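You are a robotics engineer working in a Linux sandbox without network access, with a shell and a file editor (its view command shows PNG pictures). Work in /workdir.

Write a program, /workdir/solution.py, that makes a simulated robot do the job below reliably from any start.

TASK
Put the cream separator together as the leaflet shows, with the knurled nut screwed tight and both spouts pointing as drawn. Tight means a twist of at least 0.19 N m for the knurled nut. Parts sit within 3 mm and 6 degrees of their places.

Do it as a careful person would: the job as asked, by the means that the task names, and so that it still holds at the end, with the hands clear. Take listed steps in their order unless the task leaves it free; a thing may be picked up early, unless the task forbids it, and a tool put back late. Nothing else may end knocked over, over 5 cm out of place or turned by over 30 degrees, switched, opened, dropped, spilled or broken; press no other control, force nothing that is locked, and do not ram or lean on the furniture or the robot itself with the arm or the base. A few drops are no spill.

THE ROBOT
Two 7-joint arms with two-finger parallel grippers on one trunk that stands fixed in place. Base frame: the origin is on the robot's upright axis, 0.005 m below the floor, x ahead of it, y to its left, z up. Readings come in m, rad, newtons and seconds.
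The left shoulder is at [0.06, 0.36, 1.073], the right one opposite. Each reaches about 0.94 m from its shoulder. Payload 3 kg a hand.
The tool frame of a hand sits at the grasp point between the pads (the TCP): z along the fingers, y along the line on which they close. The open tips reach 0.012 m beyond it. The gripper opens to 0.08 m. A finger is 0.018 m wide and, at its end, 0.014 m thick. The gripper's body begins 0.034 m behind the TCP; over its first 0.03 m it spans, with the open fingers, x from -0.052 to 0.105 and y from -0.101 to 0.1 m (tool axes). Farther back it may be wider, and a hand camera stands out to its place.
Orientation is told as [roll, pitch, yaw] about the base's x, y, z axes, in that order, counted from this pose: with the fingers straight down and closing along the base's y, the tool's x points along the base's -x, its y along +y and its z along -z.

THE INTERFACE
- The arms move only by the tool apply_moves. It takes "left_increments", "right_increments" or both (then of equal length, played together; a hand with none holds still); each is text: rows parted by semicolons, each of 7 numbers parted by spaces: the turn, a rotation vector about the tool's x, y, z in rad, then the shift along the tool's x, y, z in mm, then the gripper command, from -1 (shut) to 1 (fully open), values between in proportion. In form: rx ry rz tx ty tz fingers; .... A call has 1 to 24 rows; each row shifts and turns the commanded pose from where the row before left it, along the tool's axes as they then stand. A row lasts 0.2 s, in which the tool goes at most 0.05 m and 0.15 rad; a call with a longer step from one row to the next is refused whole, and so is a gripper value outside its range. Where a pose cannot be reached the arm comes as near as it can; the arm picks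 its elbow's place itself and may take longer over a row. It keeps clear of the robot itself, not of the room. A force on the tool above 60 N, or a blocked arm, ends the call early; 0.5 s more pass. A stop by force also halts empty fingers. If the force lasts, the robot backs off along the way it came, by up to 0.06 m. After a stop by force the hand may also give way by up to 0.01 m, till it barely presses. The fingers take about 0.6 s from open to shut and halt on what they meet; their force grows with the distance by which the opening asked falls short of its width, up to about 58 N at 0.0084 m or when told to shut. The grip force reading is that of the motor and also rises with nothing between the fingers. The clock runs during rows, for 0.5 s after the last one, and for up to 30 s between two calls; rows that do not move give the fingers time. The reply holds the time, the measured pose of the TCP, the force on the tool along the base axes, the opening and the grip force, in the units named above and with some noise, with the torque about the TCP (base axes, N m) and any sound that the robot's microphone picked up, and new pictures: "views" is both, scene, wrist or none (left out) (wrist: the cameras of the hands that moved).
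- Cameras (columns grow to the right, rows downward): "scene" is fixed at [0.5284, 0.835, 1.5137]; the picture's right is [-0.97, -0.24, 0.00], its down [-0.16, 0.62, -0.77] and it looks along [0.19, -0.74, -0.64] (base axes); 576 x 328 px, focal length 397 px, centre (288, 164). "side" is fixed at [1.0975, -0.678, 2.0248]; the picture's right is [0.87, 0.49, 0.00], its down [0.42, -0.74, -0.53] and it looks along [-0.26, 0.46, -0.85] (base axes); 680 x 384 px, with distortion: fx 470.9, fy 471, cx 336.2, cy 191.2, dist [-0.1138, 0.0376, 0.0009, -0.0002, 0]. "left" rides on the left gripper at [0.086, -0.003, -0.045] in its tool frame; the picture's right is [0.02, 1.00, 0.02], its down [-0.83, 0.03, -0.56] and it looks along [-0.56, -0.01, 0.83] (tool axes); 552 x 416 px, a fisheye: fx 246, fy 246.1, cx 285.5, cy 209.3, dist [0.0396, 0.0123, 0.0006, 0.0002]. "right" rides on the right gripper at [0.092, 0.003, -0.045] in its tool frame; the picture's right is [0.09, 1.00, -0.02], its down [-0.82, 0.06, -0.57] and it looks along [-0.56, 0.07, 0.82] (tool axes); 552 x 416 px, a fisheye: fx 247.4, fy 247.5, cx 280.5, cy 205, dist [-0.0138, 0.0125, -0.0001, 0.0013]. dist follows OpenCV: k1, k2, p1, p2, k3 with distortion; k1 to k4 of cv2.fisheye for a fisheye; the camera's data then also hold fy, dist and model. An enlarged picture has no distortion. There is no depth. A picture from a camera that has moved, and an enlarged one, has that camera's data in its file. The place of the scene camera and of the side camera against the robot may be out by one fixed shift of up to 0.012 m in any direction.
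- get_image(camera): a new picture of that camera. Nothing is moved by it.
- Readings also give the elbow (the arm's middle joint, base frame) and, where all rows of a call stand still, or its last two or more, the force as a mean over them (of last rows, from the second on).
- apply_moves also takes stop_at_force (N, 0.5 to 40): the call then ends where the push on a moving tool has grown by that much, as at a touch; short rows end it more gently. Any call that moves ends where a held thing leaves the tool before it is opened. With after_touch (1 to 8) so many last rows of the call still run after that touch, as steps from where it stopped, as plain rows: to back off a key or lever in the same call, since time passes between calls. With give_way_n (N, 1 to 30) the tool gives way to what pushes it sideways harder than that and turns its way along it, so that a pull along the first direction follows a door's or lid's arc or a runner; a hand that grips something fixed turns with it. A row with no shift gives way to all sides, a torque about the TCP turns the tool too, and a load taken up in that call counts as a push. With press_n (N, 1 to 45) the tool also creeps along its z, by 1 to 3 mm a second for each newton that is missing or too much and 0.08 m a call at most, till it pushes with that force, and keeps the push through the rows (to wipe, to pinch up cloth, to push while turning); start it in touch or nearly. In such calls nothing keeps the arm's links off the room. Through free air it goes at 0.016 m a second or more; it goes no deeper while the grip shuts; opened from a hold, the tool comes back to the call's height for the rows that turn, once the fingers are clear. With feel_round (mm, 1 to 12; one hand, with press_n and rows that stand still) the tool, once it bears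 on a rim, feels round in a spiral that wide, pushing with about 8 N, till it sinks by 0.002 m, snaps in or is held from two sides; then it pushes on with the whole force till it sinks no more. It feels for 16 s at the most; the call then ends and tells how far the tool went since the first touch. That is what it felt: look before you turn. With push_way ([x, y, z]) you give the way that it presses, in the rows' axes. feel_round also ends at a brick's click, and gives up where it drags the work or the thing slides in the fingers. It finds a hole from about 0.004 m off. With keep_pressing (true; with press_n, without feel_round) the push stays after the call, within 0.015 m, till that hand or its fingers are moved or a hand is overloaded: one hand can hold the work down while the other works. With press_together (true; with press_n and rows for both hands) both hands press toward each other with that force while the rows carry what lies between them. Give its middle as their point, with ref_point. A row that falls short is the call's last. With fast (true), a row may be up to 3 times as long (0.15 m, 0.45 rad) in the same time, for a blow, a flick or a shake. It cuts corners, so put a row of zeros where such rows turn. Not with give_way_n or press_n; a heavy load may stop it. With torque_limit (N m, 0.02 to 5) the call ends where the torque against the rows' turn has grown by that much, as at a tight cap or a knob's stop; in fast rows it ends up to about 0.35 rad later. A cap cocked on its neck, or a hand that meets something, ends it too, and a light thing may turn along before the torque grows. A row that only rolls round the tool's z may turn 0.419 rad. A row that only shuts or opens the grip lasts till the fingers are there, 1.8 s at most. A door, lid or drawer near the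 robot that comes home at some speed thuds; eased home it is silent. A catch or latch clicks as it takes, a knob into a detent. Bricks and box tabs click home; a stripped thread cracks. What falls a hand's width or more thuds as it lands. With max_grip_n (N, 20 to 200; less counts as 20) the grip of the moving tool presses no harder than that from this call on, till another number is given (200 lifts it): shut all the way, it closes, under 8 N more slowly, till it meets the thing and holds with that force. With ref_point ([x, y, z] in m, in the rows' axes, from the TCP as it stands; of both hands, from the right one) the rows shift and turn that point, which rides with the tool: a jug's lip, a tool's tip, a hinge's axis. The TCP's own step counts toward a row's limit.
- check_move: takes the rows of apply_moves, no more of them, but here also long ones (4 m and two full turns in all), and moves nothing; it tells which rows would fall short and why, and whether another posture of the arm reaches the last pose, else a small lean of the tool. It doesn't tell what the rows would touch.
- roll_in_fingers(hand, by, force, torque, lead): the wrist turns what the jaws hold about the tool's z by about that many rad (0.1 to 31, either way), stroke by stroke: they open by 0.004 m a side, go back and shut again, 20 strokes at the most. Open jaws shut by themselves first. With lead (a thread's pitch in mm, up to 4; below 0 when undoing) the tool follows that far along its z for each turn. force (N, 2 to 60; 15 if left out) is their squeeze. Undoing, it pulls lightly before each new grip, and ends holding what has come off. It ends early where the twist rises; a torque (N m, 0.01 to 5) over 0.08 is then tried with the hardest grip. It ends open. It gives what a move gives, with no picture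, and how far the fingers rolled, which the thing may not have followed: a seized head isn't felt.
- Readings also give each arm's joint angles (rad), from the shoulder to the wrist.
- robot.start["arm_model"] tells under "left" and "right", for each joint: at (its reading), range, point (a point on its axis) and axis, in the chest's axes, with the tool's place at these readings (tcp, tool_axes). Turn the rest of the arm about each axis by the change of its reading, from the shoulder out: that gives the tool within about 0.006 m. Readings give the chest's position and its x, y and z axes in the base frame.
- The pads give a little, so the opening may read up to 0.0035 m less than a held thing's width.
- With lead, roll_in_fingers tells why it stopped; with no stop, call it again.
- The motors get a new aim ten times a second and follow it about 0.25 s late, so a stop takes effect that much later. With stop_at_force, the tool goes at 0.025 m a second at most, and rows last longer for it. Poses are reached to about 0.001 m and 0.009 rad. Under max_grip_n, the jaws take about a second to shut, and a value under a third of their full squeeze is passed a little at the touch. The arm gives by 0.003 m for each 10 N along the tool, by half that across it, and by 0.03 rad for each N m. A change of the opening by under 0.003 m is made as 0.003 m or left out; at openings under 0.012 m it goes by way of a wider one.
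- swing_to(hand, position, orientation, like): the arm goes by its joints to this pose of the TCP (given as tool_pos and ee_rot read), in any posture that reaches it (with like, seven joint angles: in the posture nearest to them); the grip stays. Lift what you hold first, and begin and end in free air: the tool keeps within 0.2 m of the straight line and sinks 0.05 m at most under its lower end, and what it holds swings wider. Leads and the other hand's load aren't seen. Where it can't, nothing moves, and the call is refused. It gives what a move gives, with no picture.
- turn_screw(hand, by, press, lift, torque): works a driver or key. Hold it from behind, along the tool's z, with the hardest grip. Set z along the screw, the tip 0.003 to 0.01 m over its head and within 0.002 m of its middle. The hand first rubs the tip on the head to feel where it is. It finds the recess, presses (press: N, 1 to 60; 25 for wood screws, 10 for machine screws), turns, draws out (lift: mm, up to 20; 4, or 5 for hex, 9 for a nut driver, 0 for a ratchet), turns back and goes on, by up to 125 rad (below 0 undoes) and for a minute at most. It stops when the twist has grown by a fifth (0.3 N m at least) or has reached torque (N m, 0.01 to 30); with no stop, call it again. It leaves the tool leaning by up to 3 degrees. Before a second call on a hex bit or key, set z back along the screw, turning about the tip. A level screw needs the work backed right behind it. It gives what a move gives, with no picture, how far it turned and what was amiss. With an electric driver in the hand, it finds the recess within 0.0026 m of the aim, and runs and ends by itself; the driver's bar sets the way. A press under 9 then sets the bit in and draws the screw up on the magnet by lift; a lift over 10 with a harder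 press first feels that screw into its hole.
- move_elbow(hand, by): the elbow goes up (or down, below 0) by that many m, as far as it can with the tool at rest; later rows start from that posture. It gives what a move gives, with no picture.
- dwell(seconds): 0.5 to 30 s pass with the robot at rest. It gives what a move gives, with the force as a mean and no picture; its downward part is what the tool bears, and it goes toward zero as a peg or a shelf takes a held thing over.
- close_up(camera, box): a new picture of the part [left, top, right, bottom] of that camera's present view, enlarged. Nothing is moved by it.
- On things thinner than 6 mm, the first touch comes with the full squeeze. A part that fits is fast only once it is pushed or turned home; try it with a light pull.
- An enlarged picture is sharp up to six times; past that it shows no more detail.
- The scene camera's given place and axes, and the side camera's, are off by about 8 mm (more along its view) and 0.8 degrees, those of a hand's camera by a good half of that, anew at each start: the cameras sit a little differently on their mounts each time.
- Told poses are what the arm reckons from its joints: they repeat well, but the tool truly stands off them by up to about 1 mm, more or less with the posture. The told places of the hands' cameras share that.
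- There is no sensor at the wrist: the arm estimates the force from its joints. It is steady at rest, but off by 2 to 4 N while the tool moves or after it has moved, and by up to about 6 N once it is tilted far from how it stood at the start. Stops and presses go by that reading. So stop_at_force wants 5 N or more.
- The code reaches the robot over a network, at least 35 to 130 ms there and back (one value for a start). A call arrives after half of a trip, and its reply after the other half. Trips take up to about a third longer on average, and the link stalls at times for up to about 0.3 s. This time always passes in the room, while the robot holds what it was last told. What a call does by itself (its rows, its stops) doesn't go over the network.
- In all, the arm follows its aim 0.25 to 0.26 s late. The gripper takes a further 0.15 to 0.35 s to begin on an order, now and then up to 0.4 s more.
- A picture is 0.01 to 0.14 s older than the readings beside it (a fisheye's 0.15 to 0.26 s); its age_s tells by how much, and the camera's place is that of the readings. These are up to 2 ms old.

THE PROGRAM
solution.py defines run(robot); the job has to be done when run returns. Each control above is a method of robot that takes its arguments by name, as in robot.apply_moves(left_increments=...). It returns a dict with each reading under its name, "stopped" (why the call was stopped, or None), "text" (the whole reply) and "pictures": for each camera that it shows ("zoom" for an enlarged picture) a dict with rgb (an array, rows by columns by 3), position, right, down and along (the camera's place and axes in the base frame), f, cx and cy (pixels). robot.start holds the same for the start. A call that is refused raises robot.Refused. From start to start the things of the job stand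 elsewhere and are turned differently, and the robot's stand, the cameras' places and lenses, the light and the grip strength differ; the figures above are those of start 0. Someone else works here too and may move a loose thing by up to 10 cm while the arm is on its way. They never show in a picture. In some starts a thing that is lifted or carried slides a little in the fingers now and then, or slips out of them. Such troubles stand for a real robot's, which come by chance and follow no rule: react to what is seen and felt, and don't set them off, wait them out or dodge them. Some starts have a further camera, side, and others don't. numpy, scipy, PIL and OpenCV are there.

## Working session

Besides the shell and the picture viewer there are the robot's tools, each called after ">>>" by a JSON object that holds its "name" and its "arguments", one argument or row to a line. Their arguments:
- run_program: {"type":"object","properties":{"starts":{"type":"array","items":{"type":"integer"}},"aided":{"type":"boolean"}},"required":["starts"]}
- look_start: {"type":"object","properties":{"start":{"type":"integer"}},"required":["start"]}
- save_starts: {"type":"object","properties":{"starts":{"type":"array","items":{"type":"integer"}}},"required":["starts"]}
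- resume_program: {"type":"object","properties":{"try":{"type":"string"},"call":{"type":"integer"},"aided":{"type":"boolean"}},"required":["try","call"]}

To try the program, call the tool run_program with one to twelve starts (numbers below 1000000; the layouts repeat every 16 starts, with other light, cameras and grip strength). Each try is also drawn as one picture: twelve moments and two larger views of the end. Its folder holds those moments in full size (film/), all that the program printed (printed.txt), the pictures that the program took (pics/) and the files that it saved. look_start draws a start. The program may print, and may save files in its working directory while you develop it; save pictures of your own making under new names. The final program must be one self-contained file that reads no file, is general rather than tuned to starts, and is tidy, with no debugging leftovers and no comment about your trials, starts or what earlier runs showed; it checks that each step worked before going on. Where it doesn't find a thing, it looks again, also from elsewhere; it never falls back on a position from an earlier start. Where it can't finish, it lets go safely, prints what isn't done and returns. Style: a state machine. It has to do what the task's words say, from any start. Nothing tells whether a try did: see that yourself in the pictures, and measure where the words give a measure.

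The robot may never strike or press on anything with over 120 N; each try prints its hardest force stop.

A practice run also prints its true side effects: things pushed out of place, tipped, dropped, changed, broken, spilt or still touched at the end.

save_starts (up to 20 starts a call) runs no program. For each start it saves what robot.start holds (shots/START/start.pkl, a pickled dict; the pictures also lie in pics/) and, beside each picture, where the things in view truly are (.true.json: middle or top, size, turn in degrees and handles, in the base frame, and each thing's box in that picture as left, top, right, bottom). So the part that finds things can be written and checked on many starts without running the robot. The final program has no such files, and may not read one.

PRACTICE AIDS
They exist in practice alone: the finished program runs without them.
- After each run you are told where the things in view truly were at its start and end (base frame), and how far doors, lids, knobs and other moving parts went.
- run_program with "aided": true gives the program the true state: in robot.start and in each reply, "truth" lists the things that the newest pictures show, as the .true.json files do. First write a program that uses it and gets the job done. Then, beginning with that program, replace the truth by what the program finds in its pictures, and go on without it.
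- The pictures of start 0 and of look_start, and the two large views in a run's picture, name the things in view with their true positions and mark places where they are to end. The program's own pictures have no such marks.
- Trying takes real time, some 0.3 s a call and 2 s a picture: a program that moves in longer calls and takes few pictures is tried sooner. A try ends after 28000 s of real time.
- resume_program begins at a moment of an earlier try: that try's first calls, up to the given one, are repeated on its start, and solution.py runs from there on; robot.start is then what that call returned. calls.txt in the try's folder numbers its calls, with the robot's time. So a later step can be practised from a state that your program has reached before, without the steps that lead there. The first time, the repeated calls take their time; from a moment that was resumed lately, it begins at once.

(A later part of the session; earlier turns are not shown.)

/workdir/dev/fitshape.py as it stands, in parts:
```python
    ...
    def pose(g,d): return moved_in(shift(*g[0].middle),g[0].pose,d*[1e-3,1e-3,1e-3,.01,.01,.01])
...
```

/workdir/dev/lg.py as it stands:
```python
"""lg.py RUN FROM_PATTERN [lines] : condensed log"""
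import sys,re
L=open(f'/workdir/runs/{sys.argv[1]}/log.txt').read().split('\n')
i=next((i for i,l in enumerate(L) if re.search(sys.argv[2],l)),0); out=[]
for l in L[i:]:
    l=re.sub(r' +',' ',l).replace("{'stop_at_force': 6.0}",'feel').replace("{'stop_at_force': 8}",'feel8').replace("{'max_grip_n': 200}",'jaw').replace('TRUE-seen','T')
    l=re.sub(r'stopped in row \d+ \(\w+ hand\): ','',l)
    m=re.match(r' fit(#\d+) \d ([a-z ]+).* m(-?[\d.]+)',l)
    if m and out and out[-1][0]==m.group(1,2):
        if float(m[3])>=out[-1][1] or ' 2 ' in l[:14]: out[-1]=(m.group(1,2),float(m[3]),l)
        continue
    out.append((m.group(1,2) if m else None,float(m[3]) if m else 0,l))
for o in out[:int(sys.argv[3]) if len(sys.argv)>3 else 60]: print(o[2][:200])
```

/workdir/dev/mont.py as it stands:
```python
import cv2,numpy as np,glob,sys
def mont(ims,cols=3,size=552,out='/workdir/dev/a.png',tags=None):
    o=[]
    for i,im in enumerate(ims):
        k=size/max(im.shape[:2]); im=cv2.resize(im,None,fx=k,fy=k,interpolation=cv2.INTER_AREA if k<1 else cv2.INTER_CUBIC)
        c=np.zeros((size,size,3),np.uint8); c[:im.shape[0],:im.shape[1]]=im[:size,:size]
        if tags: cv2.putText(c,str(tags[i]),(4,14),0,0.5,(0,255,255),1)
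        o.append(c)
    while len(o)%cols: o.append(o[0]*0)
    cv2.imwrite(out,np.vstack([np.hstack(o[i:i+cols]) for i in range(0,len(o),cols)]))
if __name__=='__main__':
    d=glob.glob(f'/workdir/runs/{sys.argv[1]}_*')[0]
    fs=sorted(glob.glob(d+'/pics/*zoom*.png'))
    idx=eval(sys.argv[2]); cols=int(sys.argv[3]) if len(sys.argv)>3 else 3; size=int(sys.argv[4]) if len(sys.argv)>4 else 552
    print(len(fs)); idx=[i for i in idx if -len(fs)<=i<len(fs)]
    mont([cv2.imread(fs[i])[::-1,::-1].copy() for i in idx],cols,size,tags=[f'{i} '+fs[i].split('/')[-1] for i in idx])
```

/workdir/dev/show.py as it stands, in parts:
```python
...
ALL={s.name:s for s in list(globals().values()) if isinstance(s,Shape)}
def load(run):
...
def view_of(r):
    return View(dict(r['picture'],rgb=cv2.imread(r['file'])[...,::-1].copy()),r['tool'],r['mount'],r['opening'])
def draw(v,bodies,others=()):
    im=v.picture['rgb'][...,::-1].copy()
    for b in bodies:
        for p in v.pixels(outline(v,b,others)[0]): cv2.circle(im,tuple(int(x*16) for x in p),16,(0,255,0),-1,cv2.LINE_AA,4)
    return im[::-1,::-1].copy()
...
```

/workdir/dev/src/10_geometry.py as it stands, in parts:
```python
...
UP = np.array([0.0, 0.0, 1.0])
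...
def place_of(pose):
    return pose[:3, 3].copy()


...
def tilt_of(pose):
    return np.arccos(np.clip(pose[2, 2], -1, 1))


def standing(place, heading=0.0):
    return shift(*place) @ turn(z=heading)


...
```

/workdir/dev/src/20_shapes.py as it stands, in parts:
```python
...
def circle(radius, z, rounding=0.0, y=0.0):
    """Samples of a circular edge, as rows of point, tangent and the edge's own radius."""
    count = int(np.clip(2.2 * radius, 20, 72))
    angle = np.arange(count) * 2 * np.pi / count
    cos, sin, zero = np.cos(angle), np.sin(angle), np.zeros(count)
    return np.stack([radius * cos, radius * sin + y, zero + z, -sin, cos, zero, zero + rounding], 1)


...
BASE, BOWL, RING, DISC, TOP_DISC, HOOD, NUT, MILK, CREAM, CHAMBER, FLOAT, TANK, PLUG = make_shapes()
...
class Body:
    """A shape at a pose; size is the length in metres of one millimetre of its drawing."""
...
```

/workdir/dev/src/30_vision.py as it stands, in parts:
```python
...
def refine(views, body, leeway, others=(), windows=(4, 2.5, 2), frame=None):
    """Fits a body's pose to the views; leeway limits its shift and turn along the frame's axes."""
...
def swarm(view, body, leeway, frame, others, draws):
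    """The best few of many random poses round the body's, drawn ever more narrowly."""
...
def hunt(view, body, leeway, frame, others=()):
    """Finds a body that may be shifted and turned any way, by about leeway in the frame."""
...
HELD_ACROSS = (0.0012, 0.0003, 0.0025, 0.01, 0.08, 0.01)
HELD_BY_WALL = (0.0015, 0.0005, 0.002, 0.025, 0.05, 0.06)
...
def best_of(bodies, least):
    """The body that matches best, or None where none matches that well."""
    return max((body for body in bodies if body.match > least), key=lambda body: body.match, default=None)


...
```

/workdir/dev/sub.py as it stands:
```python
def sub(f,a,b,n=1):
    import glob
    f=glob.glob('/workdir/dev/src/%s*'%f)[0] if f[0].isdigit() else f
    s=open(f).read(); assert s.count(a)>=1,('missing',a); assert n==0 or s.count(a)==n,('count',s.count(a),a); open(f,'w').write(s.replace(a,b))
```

```bash
cd /workdir/dev; python3 lg.py 036_start25 "choose knurled" 110 | grep -vE "^ (cone|bowl|milk|cream|float|top)|stop_at_force': 25" | sed '/choose milk/q' | cut -c1-190; grep roll_in ../runs/036_start{19,25}/log.txt | cut -c170-700
```

```text
@245 t421 r710 choose knurled nut left
 grip right yaw 30 lean 0.07 reach 0.137 room 0.008
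@245 t421 r711 approach knurled nut left
 fit#248 1 knurled nut [ 701.8 -174.5 747.6] h0.0 t0.0 m0.56 T [ 1.2 0.5 -0.5] yaw 42.0 tilt 0 z [0.747, 0.759]
 fit#250 2 knurled nut [ 702.7 -174.1 746.5] h0.0 t0.0 m0.41 T [0.3 0.1 0.6] yaw 42.0 tilt 0 z [0.747, 0.759]
@250 t435 r724 take knurled nut right
 #254 feel8 [ 702.5 -174. 768.2] F [-2.4, 1.0, -0.2] Tz 0.0 o 0.0488 0.1 touch
 #255 feel8 [ 702.5 -174. 768.1] F [-1.7, 0.6, -0.2] Tz -0.05 o 0.0488 0.1 touch
PRINT take: the hand met something on its way to the knurled nut
@255 t442 r731 recover knurled nut right
@257 t446 r735 look_for knurled nut right
 knurled nut [ 702.6 -174.3 746.5] h0.0 t0.0 m0.87 T [0.4 0.3 0.6] yaw 42.0 tilt 0 z [0.747, 0.759]
@259 t449 r739 choose knurled nut right
 grip right yaw 60 lean 0.07 reach 0.134 room 0.008
@259 t449 r740 approach knurled nut right
 fit#261 1 knurled nut [ 702.6 -174.3 746.5] h0.0 t0.0 m0.53 T [0.4 0.3 0.6] yaw 42.0 tilt 0 z [0.747, 0.759]
 fit#263 2 knurled nut [ 702.7 -174.2 746.5] h0.0 t0.0 m0.47 T [0.3 0.2 0.6] yaw 42.0 tilt 0 z [0.747, 0.759]
@263 t455 r748 take knurled nut right
 #269 feel8 [ 703.5 -173.9 767. ] F [-0.9, 1.5, 0.2] Tz 0.08 o 0.0488 0.1 touch
 #270 feel8 [ 703.2 -174.1 767. ] F [-1.0, 1.3, 0.3] Tz -0.04 o 0.0488 0.2 touch
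PRINT take: the hand met something on its way to the knurled nut
@270 t464 r756 recover knurled nut right
@272 t469 r760 look_for knurled nut right
 knurled nut [ 702.5 -174.3 746.5] h0.0 t0.0 m0.85 T [0.5 0.3 0.6] yaw 42.0 tilt 0 z [0.747, 0.759]
@274 t471 r764 choose knurled nut right
 grip right yaw -30 lean 0.07 reach 0.133 room 0.008
@274 t471 r765 approach knurled nut right
 fit#276 1 knurled nut [ 701.9 -174. 747.6] h0.0 t0.0 m0.56 T [ 1.1 -0. -0.5] yaw 42.0 tilt 0 z [0.747, 0.759]
 fit#278 2 knurled nut [ 702.9 -174.4 746.5] h0.0 t0.0 m0.42 T [0.1 0.4 0.6] yaw 42.0 tilt 0 z [0.747, 0.759]
@278 t478 r773 take knurled nut right
 #281 feel8 [ 702.9 -174.4 761.4] F [-0.9, 1.0, 0.4] Tz 0.02 o 0.0488 0.4 
 #282 {'max_grip_n': 40} [ 702.9 -174.3 761.4] F [-0.9, 1.1, 0.5] Tz -0.02 o 0.0304 39.7 
@283 t485 r780 carry knurled nut right
@284 t489 r786 line_up knurled nut right
 fit#285 1 knurled nut [713.9 94.7 904.7] h38.0 t0.5 m0.60 T [0.1 0.3 0.4] yaw 73.0 tilt 1 z [0.905, 0.917]
 fit#286 1 bowl bottom [714.8 95.1 807.5] h7.6 t0.0 m0.65 T [0.2 0.9 1.2] yaw -86.0 tilt 0 z [0.808, 0.881]
 in hand: shift [ 0.4 0.1 -0.7] turn [ 0.2 -0.4 -0.1]
@286 t489 r791 lower knurled nut right
 #292 {'stop_at_force': 6} [715.6 95.6 887.3] F [-0.9, 0.4, 2.5] Tz 0.09 o 0.0304 40.2 
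@292 t497 r814 let_go knurled nut right
 #293 jaw [715.8 95.4 885.1] F [0.2, 0.6, -0.2] Tz -0.01 o 0.0452 0.1 
@294 t501 r833 screw knurled nut right
 #296 feel [715.1 94.9 887.8] F [-0.1, 1.8, 0.0] Tz 0.09 o 0.0452 0.1 
 #300 roll_in_fingers {'hand': 'right', 'by': 31, 'force': 25, 'torque': 0.32, 'lead': 1.5} [714.9 95.5 884.5] F [0.8, 1.2, -0.3] Tz 0.16 o 0.0504 0.1 fingers rolled: 18.326 | strokes: 7
PRINT screw: the knurled nut didn't come tight
@301 t581 r1064 recover knurled nut right
@303 t586 r1068 survey knurled nut right
 #304 {} [ 713. 93.6 1003.7] F [1.1, 1.9, -0.8] Tz 0.0 o 0.08 0.0 right hand out of reach, approached as far as the arm can: row 1 (row 1: the arm is stretched; short by 0.014 m and 0.0 rad)
PRINT survey: the right arm was stopped on its way
 plug holder [ 702.9 -263.5 746.6] h0.0 t0.0 m0.74 
 tap plug [ 701.6 -283.3 746.6] h149.3 t0.0 m0.64 T [-0.6 0.3 1.1] yaw 149.0 tilt 0 z [0.747, 0.828]
@304 t587 r1068 recover knurled nut right
@306 t590 r1070 look_for knurled nut right
 fit#308 1 knurled nut [715.8 95. 868. ] h37.7 t1.2 m0.50 T [-0.7 1. 1.1] yaw 132.0 tilt 0 z [0.87, 0.881]
 knurled nut [713.9 94.7 904.7] h38.0 t0.5 m0.85 T [ 1.1 1.3 -35.6] yaw 132.0 tilt 0 z [0.87, 0.881]
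@308 t592 r1073 check knurled nut right
 fit#310 1 knurled nut [715.5 95.4 868.8] h38.3 t0.7 m0.49 T [-0.5 0.7 0.3] yaw 132.0 tilt 0 z [0.87, 0.881]
@310 t594 r1076 choose milk spout right
0.06 o 0.0486 0.0 fingers rolled: 18.5 | strokes: 7
16 o 0.0504 0.1 fingers rolled: 18.326 | strokes: 7
```

```bash
cd /workdir/dev; grep -h roll_in ../runs/0[23]*/log.txt | sed 's/.*Tz//' | cut -c1-260; python3 - <<'E'
import cv2,glob,numpy as np
from show import *
from mont import mont
ims=[];tags=[]
for r in load('036_start19'):
    if r['n'] in (359,373) and 'file' in r:
        v=view_of(r); f=r['fits'][-1]; b=Body(FLOAT,f[1],f[2]); ims+=[draw(v,[]),draw(v,[b])]
        g=Body(FLOAT,r['part'][1],f[2]); g=refine([v],g,HELD_ACROSS,(),(3,2),v.tool); print(g.match,b.match,place_of(g.pose)); ims.append(draw(v,[g]))
mont(ims,3,420)
E
```

```text
 -0.03 o 0.0467 0.0 fingers rolled: 17.61 | strokes: 8 | stopped: the twist at the wrist rose to the torque asked for
 -0.06 o 0.0486 0.0 fingers rolled: 18.5 | strokes: 7
 0.16 o 0.0504 0.1 fingers rolled: 18.326 | strokes: 7
0.16208760681551618 0.0 [ 0.72531148 -0.04877056  0.94946335]
0.45416554457869873 0.0 [ 0.72387753 -0.04739816  0.94508405]
```

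View /workdir/dev/a.png

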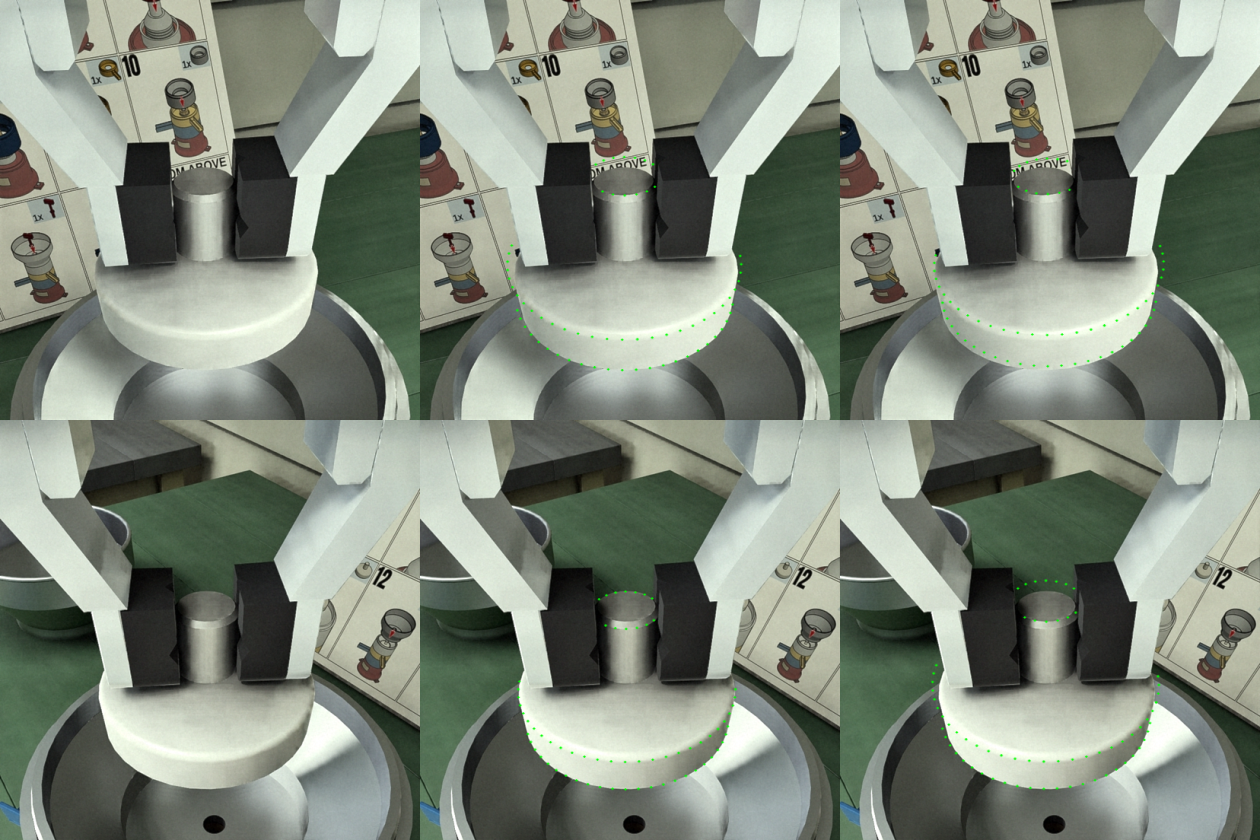

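```bash
cd /workdir/dev; cat > p2.py <<'E'
from sub import sub
sub('30','''    for _ in range(3):
        guesses = [body] + swarm(view, body, leeway, frame, others, draws)
        body = best_of([refine([view], guess, leeway, others, (3, 2), frame) for guess in guesses], -1)
        if body.match > 0.7:
            break
    return body''','''    for widening in (1, 2, 1):
        guesses = [body] + swarm(view, body, np.multiply(leeway, widening), frame, others, draws)
        body = best_of([refine([view], guess, leeway, others, (3, 2), frame) for guess in guesses], -1)
        if body.match > 0.7:
            break
    return body''')
sub('20','''[circle(25.85, 11.3), circle(6.95, 29.3), circle(25.85, 2.2)], (17, 12), 14, 14, lean=0.45),''','''[circle(25.85, 11.3), circle(6.95, 29.3), circle(25.85, 2.2), circle(7, 12)],
              (17, 12), 14, 14, lean=0.45),''')
E
cat > t10.py <<'E'
"""replay in-hand hunts"""
import sys,glob,os
from show import *
for d in [d for p in sys.argv[1].split(',') for d in sorted(glob.glob('/workdir/runs/%s*'%p))]:
    out=[]
    for r in load(os.path.basename(d)):
        if r['state']=='line_up' and 'file' in r and r['fits'] and r['fits'][0][0]==r['part'][0] and (len(sys.argv)<3 or r['part'][0] in sys.argv[2].split(',')):
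            v=view_of(r); g=Body(ALL[r['part'][0]],r['part'][1],r['size'])
            b=hunt(v,g,HELD_BY_WALL if g.shape.grip_radius else HELD_ACROSS,v.tool)
            c=[t for t in r['truth'] if t['name']==b.shape.name]
            if not c: continue
            t=min(c,key=lambda t:np.linalg.norm(t['centre']-b.middle)); C=np.array(t['centre'])
            if 'spout' in t['name']: C=C-33.8*b.size*np.array([np.cos(np.radians(t['yaw'])),np.sin(np.radians(t['yaw'])),b.pose[2,0]])
            out.append('%s %.1f/%.0f m%.0f'%(b.shape.name.split()[-1][:4],np.linalg.norm(C-b.middle)*1e3,abs(np.degrees(tilt_of(b.pose))-t['tilt']),b.match*100))
    print(os.path.basename(d),' | '.join(out))
E
python3 p2.py; python3 t10.py 032,034,036_start19,036_start25
```

```text
032_start0 bott 1.1/1 m71 | spou 0.6/0 m69 | spou 1.0/0 m66 | cham 0.5/0 m78 | floa 0.1/1 m60 | tank 0.8/0 m71 | plug 1.4/0 m71 | plug 1.1/0 m71 | plug 0.8/0 m73 | plug 0.8/0 m73 | plug 0.5/1 m58
032_start1 bott 0.5/0 m78 | spou 1.4/1 m76 | spou 1.0/0 m68 | cham 1.5/0 m75 | floa 0.9/0 m41
032_start10 bott 0.5/0 m71 | spou 0.6/0 m57 | spou 0.7/0 m65 | cham 0.3/0 m70 | floa 0.7/0 m58
032_start4 bott 1.0/0 m77 | spou 0.9/0 m63 | spou 0.5/0 m66
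034_start16 bott 0.7/1 m74 | disc 0.6/0 m79 | disc 0.2/0 m78 | disc 0.7/0 m78
034_start18 bott 0.5/0 m81
034_start19 bott 0.7/0 m76
034_start22 bott 0.5/0 m78 | disc 0.4/0 m74 | disc 0.7/0 m73 | disc 0.8/0 m72 | disc 1.2/0 m76 | disc 1.0/0 m84 | hood 0.4/0 m81 | nut 0.7/0 m56 | spou 0.6/0 m65 | spou 0.8/0 m71 | spou 0.7/0 m70 | cham 1.1/0 m73 | floa 1.3/1 m62 | tank 1.0/1 m74 | plug 0.3/0 m77 | plug 0.9/0 m75
034_start23 bott 1.1/1 m77
034_start24 bott 0.1/0 m76
036_start19 bott 0.3/0 m71 | disc 0.9/0 m81 | disc 0.6/0 m78 | disc 0.3/0 m81 | disc 0.7/0 m78 | disc 0.9/0 m81 | hood 0.9/0 m81 | nut 1.0/0 m63 | spou 0.7/0 m61 | spou 1.0/0 m64 | cham 0.5/0 m67 | floa 4.5/3 m47 | floa 1.4/0 m62 | tank 1.4/0 m73 | plug 0.4/1 m75
036_start25 bott 1.7/0 m67 | disc 0.8/0 m78 | disc 0.4/0 m76 | disc 0.9/0 m81 | disc 1.0/0 m80 | disc 0.4/0 m81 | hood 1.3/0 m83 | nut 0.5/0 m60 | spou 1.4/0 m66 | spou 1.1/1 m72 | cham 0.7/0 m70 | floa 1.0/1 m68 | tank 0.7/0 m63 | plug 0.7/1 m74 | plug 1.2/1 m63 | plug 0.7/1 m58
```

```bash
cd /workdir/dev; python3 - <<'E'
import cv2,glob,numpy as np
from show import *
from mont import mont
np.set_printoptions(precision=1,suppress=True)
ims=[];tags=[]
for run in ('036_start19','032_start1','032_start10'):
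  for r in load(run):
    if r['state']=='line_up' and 'file' in r and r['fits'] and r['fits'][0][0]=='float':
        v=view_of(r); t=[t for t in r['truth'] if t['name']=='float'][0]; b=Body(FLOAT,standing(np.array(t['centre'])-UP*15*r['size']),r['size'])
        g=refine([v],b,(.001,.001,.001,.02,.02,0),(),(6,4,3,2)); print(run,t,g.match,(g.middle-b.middle)*1e3,'nominal->true in tool',v.tool[:3,:3].T@(g.pose[:3,3]-r['part'][1][:3,3])*1e3); ims.append(draw(v,[g])[230:700,130:640])
mont(ims[:4],2,620)
E
python3 lg.py 036_start19 "choose float [lr]" 10
```

```text
036_start19 {'name': 'float', 'centre': [0.727, -0.048, 0.962], 'size': [0.05, 0.05, 0.029], 'yaw': -100.0, 'tilt': 0, 'foot_top_z': [0.947, 0.977]} 0.23477026461513972 [0.3 0.  0.1] nominal->true in tool [-2.2  1.4  1.5]
036_start19 {'name': 'float', 'centre': [0.726, -0.045, 0.956], 'size': [0.05, 0.05, 0.029], 'yaw': -23.0, 'tilt': 1, 'foot_top_z': [0.941, 0.971]} 0.5843232221685347 [-0.9 -1.1 -0.2] nominal->true in tool [-3.1 -0.4  3.4]
032_start1 {'name': 'float', 'centre': [0.745, 0.017, 0.987], 'size': [0.055, 0.055, 0.032], 'yaw': -51.0, 'tilt': 0, 'foot_top_z': [0.971, 1.003]} 0.3824731153791491 [ 0.1 -0.8  0.1] nominal->true in tool [-1.2 -0.1  1.6]
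032_start10 {'name': 'float', 'centre': [0.755, -0.124, 0.976], 'size': [0.055, 0.055, 0.032], 'yaw': -109.0, 'tilt': 0, 'foot_top_z': [0.96, 0.992]} 0.5532594176959745 [-0.2 -0.  -0.5] nominal->true in tool [0.2 0.2 2.3]
@347 t680 r1082 choose float left
 grip left yaw -15 lean 0.00 reach 0.207 room 0.032
@347 t680 r1083 approach float left
 fit#349 1 float [582.1 91.3 747.2] h0.0 t0.0 m0.85 T [ 0.9 -0.3 0.5] yaw -98.0 tilt 0 z [0.748, 0.776]
 fit#351 2 float [582.2 91.3 747. ] h0.0 t0.0 m0.73 T [ 0.8 -0.3 0.7] yaw -98.0 tilt 0 z [0.748, 0.776]
@351 t688 r1088 take float left
 #355 feel8 [582.8 90.8 773.3] F [-2.4, -0.2, 2.3] Tz 0.1 o 0.0297 0.1 
 #356 {'max_grip_n': 40} [582.5 90.7 775.1] F [-1.1, 0.6, 5.5] Tz 0.13 o 0.0123 35.1 
 #357 {'stop_at_force': 25} [581.9 90.8 802.7] F [-0.7, -1.1, -2.5] Tz -0.07 o 0.0123 35.1 
@357 t697 r1094 carry float left
```

View /workdir/dev/a.png

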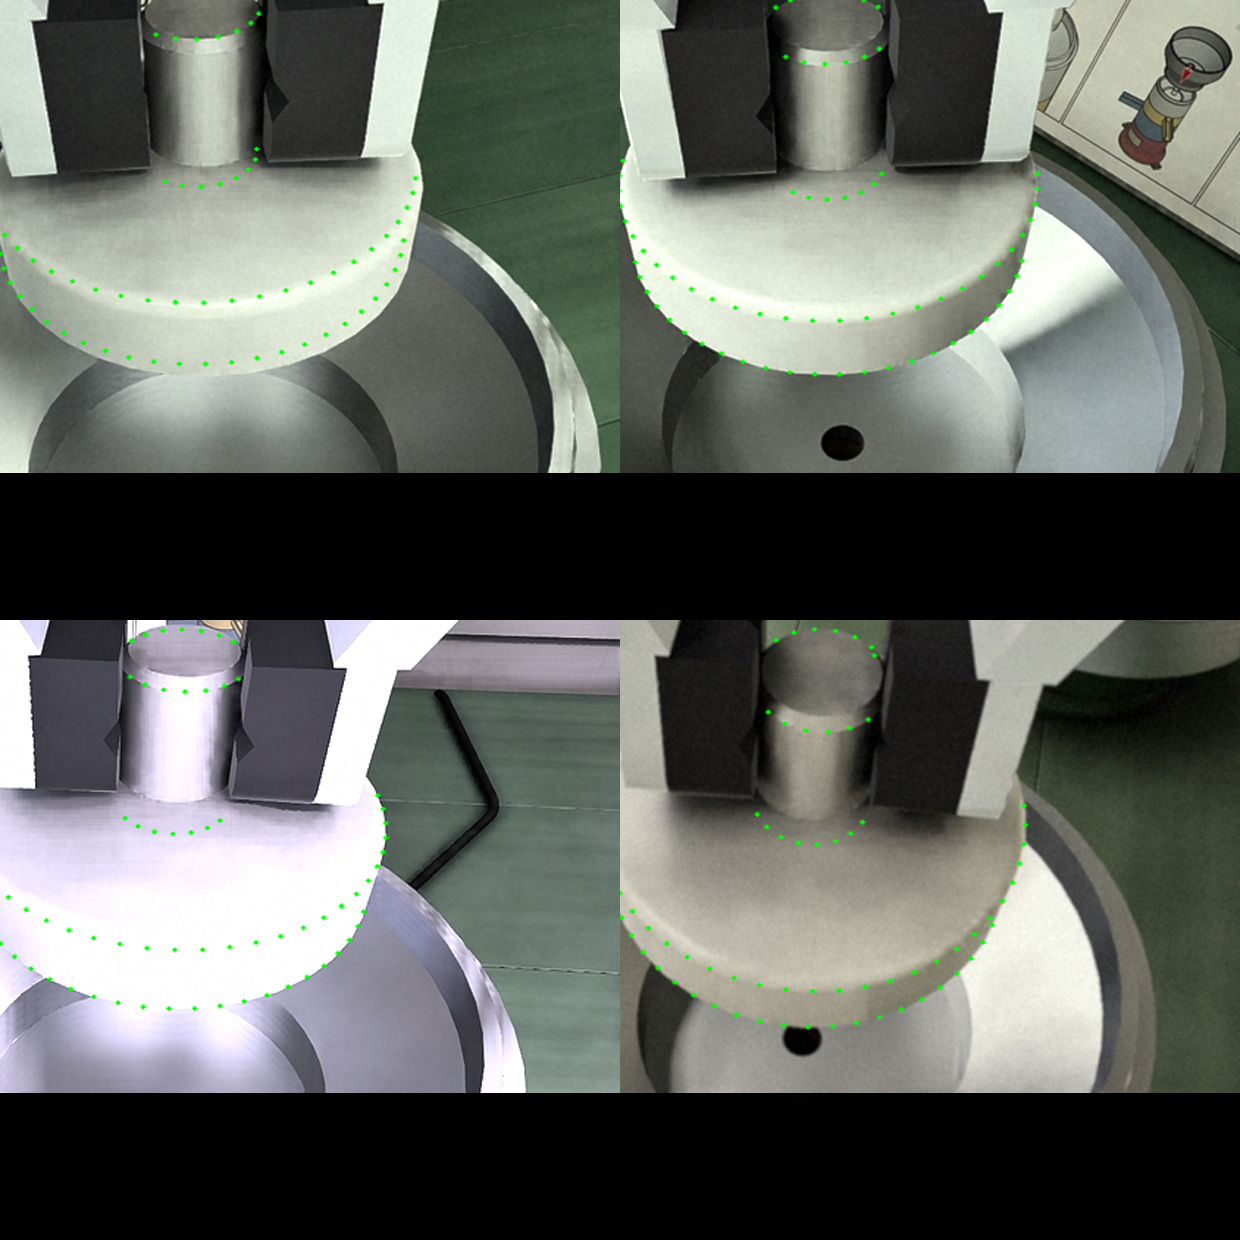

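```bash
cd /workdir/dev && ls && ls ../runs | tail -5 && wc -l src/*.py && cat src/10_geometry.py src/20_shapes.py
```

```text
a.png
b.png
board.py
build.py
cal0.pkl
cal0.py
cal1.py
cal2.py
cal3.py
cal4.py
cal5.py
debug.py
e1.py
e2.py
e3.py
e4.py
e5.py
e6.py
fitshape.py
geo.py
ih.py
ih2.py
last.sh
lg.py
lib0.py
m_scene.png
m_side.png
meas.py
meas2.py
mont.py
p1.py
p2.py
show.py
src
src_v1
src_v2
src_v3
src_v4
sub.py
summ.py
t1.py
t10.py
t2.py
t5.py
t6.py
t7.py
t8.py
t9.py
x1.py
x2.py
x3.py
x4.py
x5.py
x6.py
y1.py
y2.py
042_start20
043_start20
044_start20
045_start21
046_start17
  103 src/10_geometry.py
  233 src/20_shapes.py
  358 src/30_vision.py
  214 src/40_hand.py
  680 src/50_job.py
 1588 total
"""Puts the cream separator together as its leaflet shows.

The parts are found by matching their outlines to the edges in the hand cameras' pictures. A state
machine (class Assembly) takes them one by one: find, grip, carry, line up, seat, let go, check.
Lengths are in metres and poses are 4x4 matrices; only the drawings of the parts are in millimetres.
"""
import time
from dataclasses import dataclass, field
from functools import cached_property
from itertools import chain, product

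import cv2
import numpy as np
from scipy.spatial import Delaunay
from scipy.spatial.transform import Rotation

MM = 0.001
UP = np.array([0.0, 0.0, 1.0])


# ---------------------------------------------------------------------------------------------
# Poses
# ---------------------------------------------------------------------------------------------

def shift(x=0.0, y=0.0, z=0.0):
    pose = np.eye(4)
    pose[:3, 3] = x, y, z
    return pose


def turn(x=0.0, y=0.0, z=0.0):
    pose = np.eye(4)
    pose[:3, :3] = cv2.Rodrigues(np.array([x, y, z], float))[0]
    return pose


FINGERS_DOWN = np.diag([-1.0, 1.0, -1.0, 1.0])
inverse = np.linalg.inv


def apply(pose, points):
    return np.asarray(points) @ pose[:3, :3].T + pose[:3, 3]


def place_of(pose):
    return pose[:3, 3].copy()


def turn_of(pose):
    return Rotation.from_matrix(pose[:3, :3]).as_rotvec()


def heading_of(pose):
    return np.arctan2(pose[1, 0], pose[0, 0])


def tilt_of(pose):
    return np.arccos(np.clip(pose[2, 2], -1, 1))


def standing(place, heading=0.0):
    return shift(*place) @ turn(z=heading)


def nudged(pose, by, about=None):
    """The pose shifted by by[:3] and turned by by[3:] about a point, all in the base's axes."""
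    about = place_of(pose) if about is None else about
    return shift(*(about + by[:3])) @ turn(*by[3:]) @ shift(*-about) @ pose


def moved_in(frame, pose, by):
    """The pose shifted by by[:3] and turned by by[3:], along and about the axes of a frame."""
    return frame @ shift(*by[:3]) @ turn(*by[3:]) @ inverse(frame) @ pose


def between(first, second, share):
    step = np.r_[place_of(second) - place_of(first), turn_of(second @ inverse(first))]
    return nudged(first, share * step)


def apart(first, second):
    """The distance of two poses as seen from above."""
    return np.linalg.norm(first[:2, 3] - second[:2, 3])


def wrapped(angle, period=2 * np.pi):
    return (angle + period / 2) % period - period / 2


def unit(vectors):
    return vectors / (np.linalg.norm(vectors, axis=-1, keepdims=True) + 1e-12)


def steps(span, step):
    """Values from -span to span."""
    count = int(round(span / step))
    return np.arange(-count, count + 1) * step


def grid(xs, ys, zs=(0.0,)):
    return np.stack(np.meshgrid(xs, ys, zs, indexing="ij"), -1).reshape(-1, 3)


# ---------------------------------------------------------------------------------------------
# Drawings of the parts (millimetres, z up from the foot, at nominal size)
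# ---------------------------------------------------------------------------------------------

def circle(radius, z, rounding=0.0, y=0.0):
    """Samples of a circular edge, as rows of point, tangent and the edge's own radius."""
    count = int(np.clip(2.2 * radius, 20, 72))
    angle = np.arange(count) * 2 * np.pi / count
    cos, sin, zero = np.cos(angle), np.sin(angle), np.zeros(count)
    return np.stack([radius * cos, radius * sin + y, zero + z, -sin, cos, zero, zero + rounding], 1)


def line(start, end, rounding=0.0):
    """Samples of a straight edge; with a rounding, of the two sides of a rod."""
    start, end = np.array(start, float), np.array(end, float)
    count = int(np.clip(np.linalg.norm(end - start) / 2, 4, 16))
    points = start + (np.arange(count)[:, None] + 0.5) / count * (end - start)
    return np.hstack([points, np.tile([*unit(end - start), rounding], (count, 1))])


def rounded_box(low, high, rounding):
    corners = grid(*zip(np.add(low, rounding), np.subtract(high, rounding)))
    return [line(a, b, rounding) for a, b in product(corners, corners)
            if (a != b).sum() == 1 and (b >= a).all()]


def channel(top):
    """The edges of a spout's open channel, which runs along x."""
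    walls = [line((60, y, top), (123, y, top - 6.8), 1.2) for y in (-9.7, 9.7)]
    return walls + [line((60, y, top - 13), (123, y, top - 19.8)) for y in (-10.9, 10.9)]


def lip(shoulder):
    """The stepped rim that the next part fits over: its profile and its edges."""
    profile = [(57.5, 0), (53.8, 0), (53.8, 3.6), (52.1, 6), (49.2, 6)]
    profile = [(r, shoulder + z) for r, z in profile]
    return profile, [circle(*profile[i]) for i in (0, 3, 4)]


@dataclass(eq=False)
class Shape:
    name: str
    colour: str
    profile: list                   # the turned body's section, as (radius, z)
    edges: list                     # what shows as an edge in a picture
    face: tuple                     # a circle (radius, z) on which the colour shows from above
    grip_z: float = 0.0             # height of the fingertips in the grip
    grip_width: float = 0.0
    grip_radius: float = 0.0        # above 0: too wide for the jaws, taken by its wall
    boxes: list = field(default_factory=list)   # what stands out of the turned body
    period: float = 0.0             # above 0: its heading matters, and repeats after this angle
    lean: float = 0.75              # how far the hand may lean when it holds the part

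    @cached_property
    def samples(self):
        return np.vstack(self.edges)

    @cached_property
    def radius(self):
        return max(r for r, _ in self.profile)

    @cached_property
    def height(self):
        return max([z for _, z in self.profile] + [high[2] for _, high in self.boxes])

    @cached_property
    def extent(self):
        """The radius of a ball round its middle that holds all its edges."""
        return np.linalg.norm(self.samples[:, :3] - UP * self.height / 2, axis=1).max()

    @cached_property
    def section(self):
        """The profile as a mask of ten cells a millimetre, made slightly thinner."""
        mask = np.zeros((int(10 * self.height) + 20, int(10 * self.radius) + 10), np.uint8)
        cv2.fillPoly(mask, [np.round(10 * np.add(self.profile, (0, 1))).astype(np.int32)], 1)
        return cv2.erode(mask, np.ones((7, 7), np.uint8)) > 0

    def contains(self, points):
        rows, columns = self.section.shape
        row = np.clip(10 * points[..., 2] + 10.5, 0, rows - 1).astype(int)
        column = np.clip(10 * np.hypot(points[..., 0], points[..., 1]) + 0.5, 0, columns - 1)
        inside = self.section[row, column.astype(int)]
        for low, high in self.boxes:
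            core = np.clip(points, np.add(low, 3), np.subtract(high, 3))
            inside |= np.linalg.norm(points - core, axis=-1) < 2.8
        return inside


def make_shapes():
    base_lip, base_rim = lip(66)
    milk_lip, milk_rim = lip(46)
    cream_lip, cream_rim = lip(30)
    chamber_lip, chamber_rim = lip(40)
    handle = (-20, -5.9, 66.1), (20, 5.9, 82)
    return [
        Shape("base", "red",
              [(0, 0), (70, 0), (70, 8), (63, 14), *base_lip, (49, 66), (12, 66), (12, 70.5),
               (5, 72), (5, 84), (3, 88), (0, 88)],
              [*base_rim, circle(49, 66), circle(12, 70.5), circle(70, 8), circle(70, 0)], (30, 66)),
        Shape("bowl bottom", "grey",
              [(0, 0), (33, 0), (33, 17.4), (29.9, 17.4), (29.9, 8.4), (24, 8.4), (14, 21), (10, 21),
               (10, 72.4), (8.8, 74), (5.8, 74), (5.8, 30), (0, 30)],
              [circle(5.8, 74), circle(8.8, 74), circle(33, 17.4), circle(29.9, 17.4),
               circle(24, 8.4), line((0, 0, 26), (0, 0, 70), 10)], (19, 14), 37, 20),
        Shape("rubber ring", "red", [(25, 0), (29.4, 0), (29.4, 3.6), (25, 3.6)],
              [circle(25, 3.6), circle(29.4, 3.6), circle(25, 0), circle(29.4, 0)],
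              (27.2, 3.6), 0.5, 4.4, 26.6),
        Shape("cone disc", "grey", [(24, 0), (24, 3), (14, 16), (10.4, 16), (10.4, 13), (14, 13)],
              [circle(14, 16), circle(10.4, 16), circle(24, 3), circle(24, 0)],
              (12.2, 16), -3, 48),
        Shape("top disc", "red",
              [(24, 0), (24, 3), (14, 16), (14, 29), (10.4, 29), (10.4, 13), (14, 13)],
              [circle(14, 29), circle(10.4, 29), circle(24, 3), circle(24, 0), circle(14, 16)],
              (12.2, 29), 17.5, 28),
        Shape("bowl hood", "grey",
              [(26, 0), (29, 0), (29, 18), (18, 34), (18, 50), (10.3, 50), (10.3, 46), (15, 46),
               (15, 33), (26, 17)],
              [circle(18, 50), circle(10.3, 50), circle(29, 18), circle(18, 34)],
              (14, 50), 35.5, 36),
        Shape("knurled nut", "yellow", [(10.2, 0), (16.8, 0), (16.8, 12), (10.2, 12)],
              [circle(10.2, 12), circle(16.8, 12), circle(16.8, 0)], (13.5, 12), 2, 33.6),
        Shape("milk spout", "blue",
              [(54.5, 0), (57.5, 0), *milk_lip, (49.2, 44), (54, 44), (54, 14), (38, 33), (35, 31),
               (54.5, 8)],
              [*milk_rim, circle(38, 33), circle(35, 31), circle(57.5, 0), *channel(35)],
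              (53, 50), 41.5, 8.5, 53.2, [((57, -11, 16), (125, 11, 26))], 2 * np.pi),
        Shape("cream spout", "yellow",
              [(54.5, 0), (57.5, 0), *cream_lip, (49.2, 28), (54, 28), (54, 11), (20.5, 20.9),
               (20.5, 17.9), (54.5, 8)],
              [*cream_rim, circle(20.5, 20.9), circle(57.5, 0), *channel(28)],
              (53, 34), 21, 8.5, 53.2, [((57, -11, 9), (125, 11, 19))], 2 * np.pi),
        Shape("float chamber", "grey",
              [(54.5, 0), (57.5, 0), *chamber_lip, (49.4, 38), (30.9, 24), (30.9, 13), (3.8, 13),
               (3.8, 9), (54.5, 9)],
              [*chamber_rim, circle(49.4, 38), circle(30.9, 24), circle(3.8, 13)],
              (40, 31), 41, 4.8, 51.4),
        Shape("float", "grey",
              [(0, 0), (26, 0), (26, 10.5), (24.5, 12), (7, 12), (7, 29), (6, 30), (0, 30)],
              [circle(25.85, 11.3), circle(6.95, 29.3), circle(25.85, 2.2), circle(7, 12)],
              (17, 12), 14, 14, lean=0.45),
        Shape("milk tank", "grey",
              [(54.5, 0), (57.5, 0), (57.5, 12), (85, 48), (85, 78), (82, 78), (81.6, 49.2),
               (53.5, 12.3), (12, 12.3), (12, 29.5), (7.8, 29.5), (6.4, 26), (6.4, 8), (54.5, 8)],
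              [circle(83.5, 77.2, 2), circle(81.4, 49.2), circle(53.5, 12.3), circle(12, 29.5),
               circle(7.8, 29.5), circle(85, 48)], (68, 30), 56, 3.5, 83.5),
        Shape("tap plug", "red",
              [(0, 0), (4.5, 0), (5.8, 2), (5.8, 26), (9.4, 26), (9.4, 30), (4.8, 31), (4.8, 68),
               (0, 68)],
              [*rounded_box(*handle, 3), line((0, 0, 32), (0, 0, 65), 4.8), circle(9.4, 30),
               circle(9.4, 26.2), line((0, 0, 4), (0, 0, 24), 5.8), circle(5.85, 2.2)],
              (3, 82), 64, 12, 0, [handle], np.pi, 0.375),
    ]


BASE, BOWL, RING, DISC, TOP_DISC, HOOD, NUT, MILK, CREAM, CHAMBER, FLOAT, TANK, PLUG = make_shapes()
BOLTS = Shape("bolt heads", "grey", BASE.profile, [circle(4.6, 7, y=y) for y in (-77, 77)], (30, 66),
              period=np.pi)
HOLDER = Shape("plug holder", "pale", [(6.6, 0), (12.5, 0), (12.5, 27), (6.6, 27)],
               [circle(6.6, 27), circle(12.5, 27), line((0, 0, 2), (0, 0, 25), 12.5)], (9.5, 27))
PLAN = Shape("leaflet's view from above", "red", [(0, 0), (86.5, 0), (0, 0.1)],
             [circle(86.5, 0), circle(81.5, 0),
              *(line((x, 0, 0), (x, y, 0)) for x in (-6.7, 6.7) for y in (-20, 20))],
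             (3, 0), period=np.pi)


@dataclass(eq=False)
class Body:
    """A shape at a pose; size is the length in metres of one millimetre of its drawing."""
    shape: Shape
    pose: np.ndarray
    size: float
    match: float = 0.0              # how well the pictures bore it out, up to about 1

    @property
    def drawing(self):
        """Takes points of the drawing to the base frame."""
        return self.pose @ np.diag([self.size] * 3 + [1.0])

    @property
    def middle(self):
        return apply(self.drawing, UP * self.shape.height / 2)

    @property
    def radius(self):
        return self.shape.radius * self.size

    @property
    def extent(self):
        return self.shape.extent * self.size

    @property
    def top(self):
        return self.pose[2, 3] + self.shape.height * self.size

    def at(self, pose, match=0.0):
        return Body(self.shape, pose, self.size, match)

    def hides(self, points, eye):
        """Which of the points it hides from the eye."""
        to_drawing = inverse(self.drawing)
        points, eye = apply(to_drawing, points), apply(to_drawing, eye)
        rays = unit(eye - points)
        reach = np.hypot(self.shape.extent, self.shape.height / 2)
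        nearest = ((UP * self.shape.height / 2 - points) * rays).sum(1)
        along = np.maximum(nearest[:, None] + steps(reach, 0.8), 0.0)
        return self.shape.contains(points[:, None] + along[..., None] * rays[:, None]).any(1)


def finger_edges():
    """The edges of the wide open fingers that the hand's camera sees, in the tool frame."""
    ends = [((8.33, 49.47, -4.5), (8.33, 49.47, 8)), ((8.33, 54.36, -4.5), (8.33, 54.36, 7)),
            ((8.93, 56.2, -7), (10, 64.4, -21)), ((10, 66.47, -24), (10, 66.47, -32)),
            ((-8.33, 41, -5.66), (-8.33, 47, -5.66)), ((7.32, 41, 10.8), (7.32, 53, 10.8)),
            ((-8.93, 48.47, -7), (-10, 55.9, -20))]
    return [line(*np.multiply(pair, (1, side, 1))) for pair in ends for side in (-1, 1)]


FINGERS = Shape("fingers", "grey", [(0, 0), (70, 0), (0, 0.1)], finger_edges(), (0, 0))
TIP = 0.0123                        # the fingertips stand this far beyond the TCP


def finger_boxes(opening):
    """The fingers and the gripper's body, as (low corner, high corner) in the tool frame."""
    boxes = [((-0.022, -0.103, -0.105), (0.022, 0.103, -0.034))]
    for side in (-1, 1):
        for inner, outer, back, front in ((0, 0.0145, -0.006, TIP), (0.009, 0.021, -0.016, -0.005),
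                                          (0.011, 0.028, -0.036, -0.015)):
            near, far = sorted(side * (opening / 2 + y) for y in (inner, outer))
            half = 0.009 if inner == 0 else 0.011
            boxes.append(((-half, near, back), (half, far, front)))
    return boxes
```

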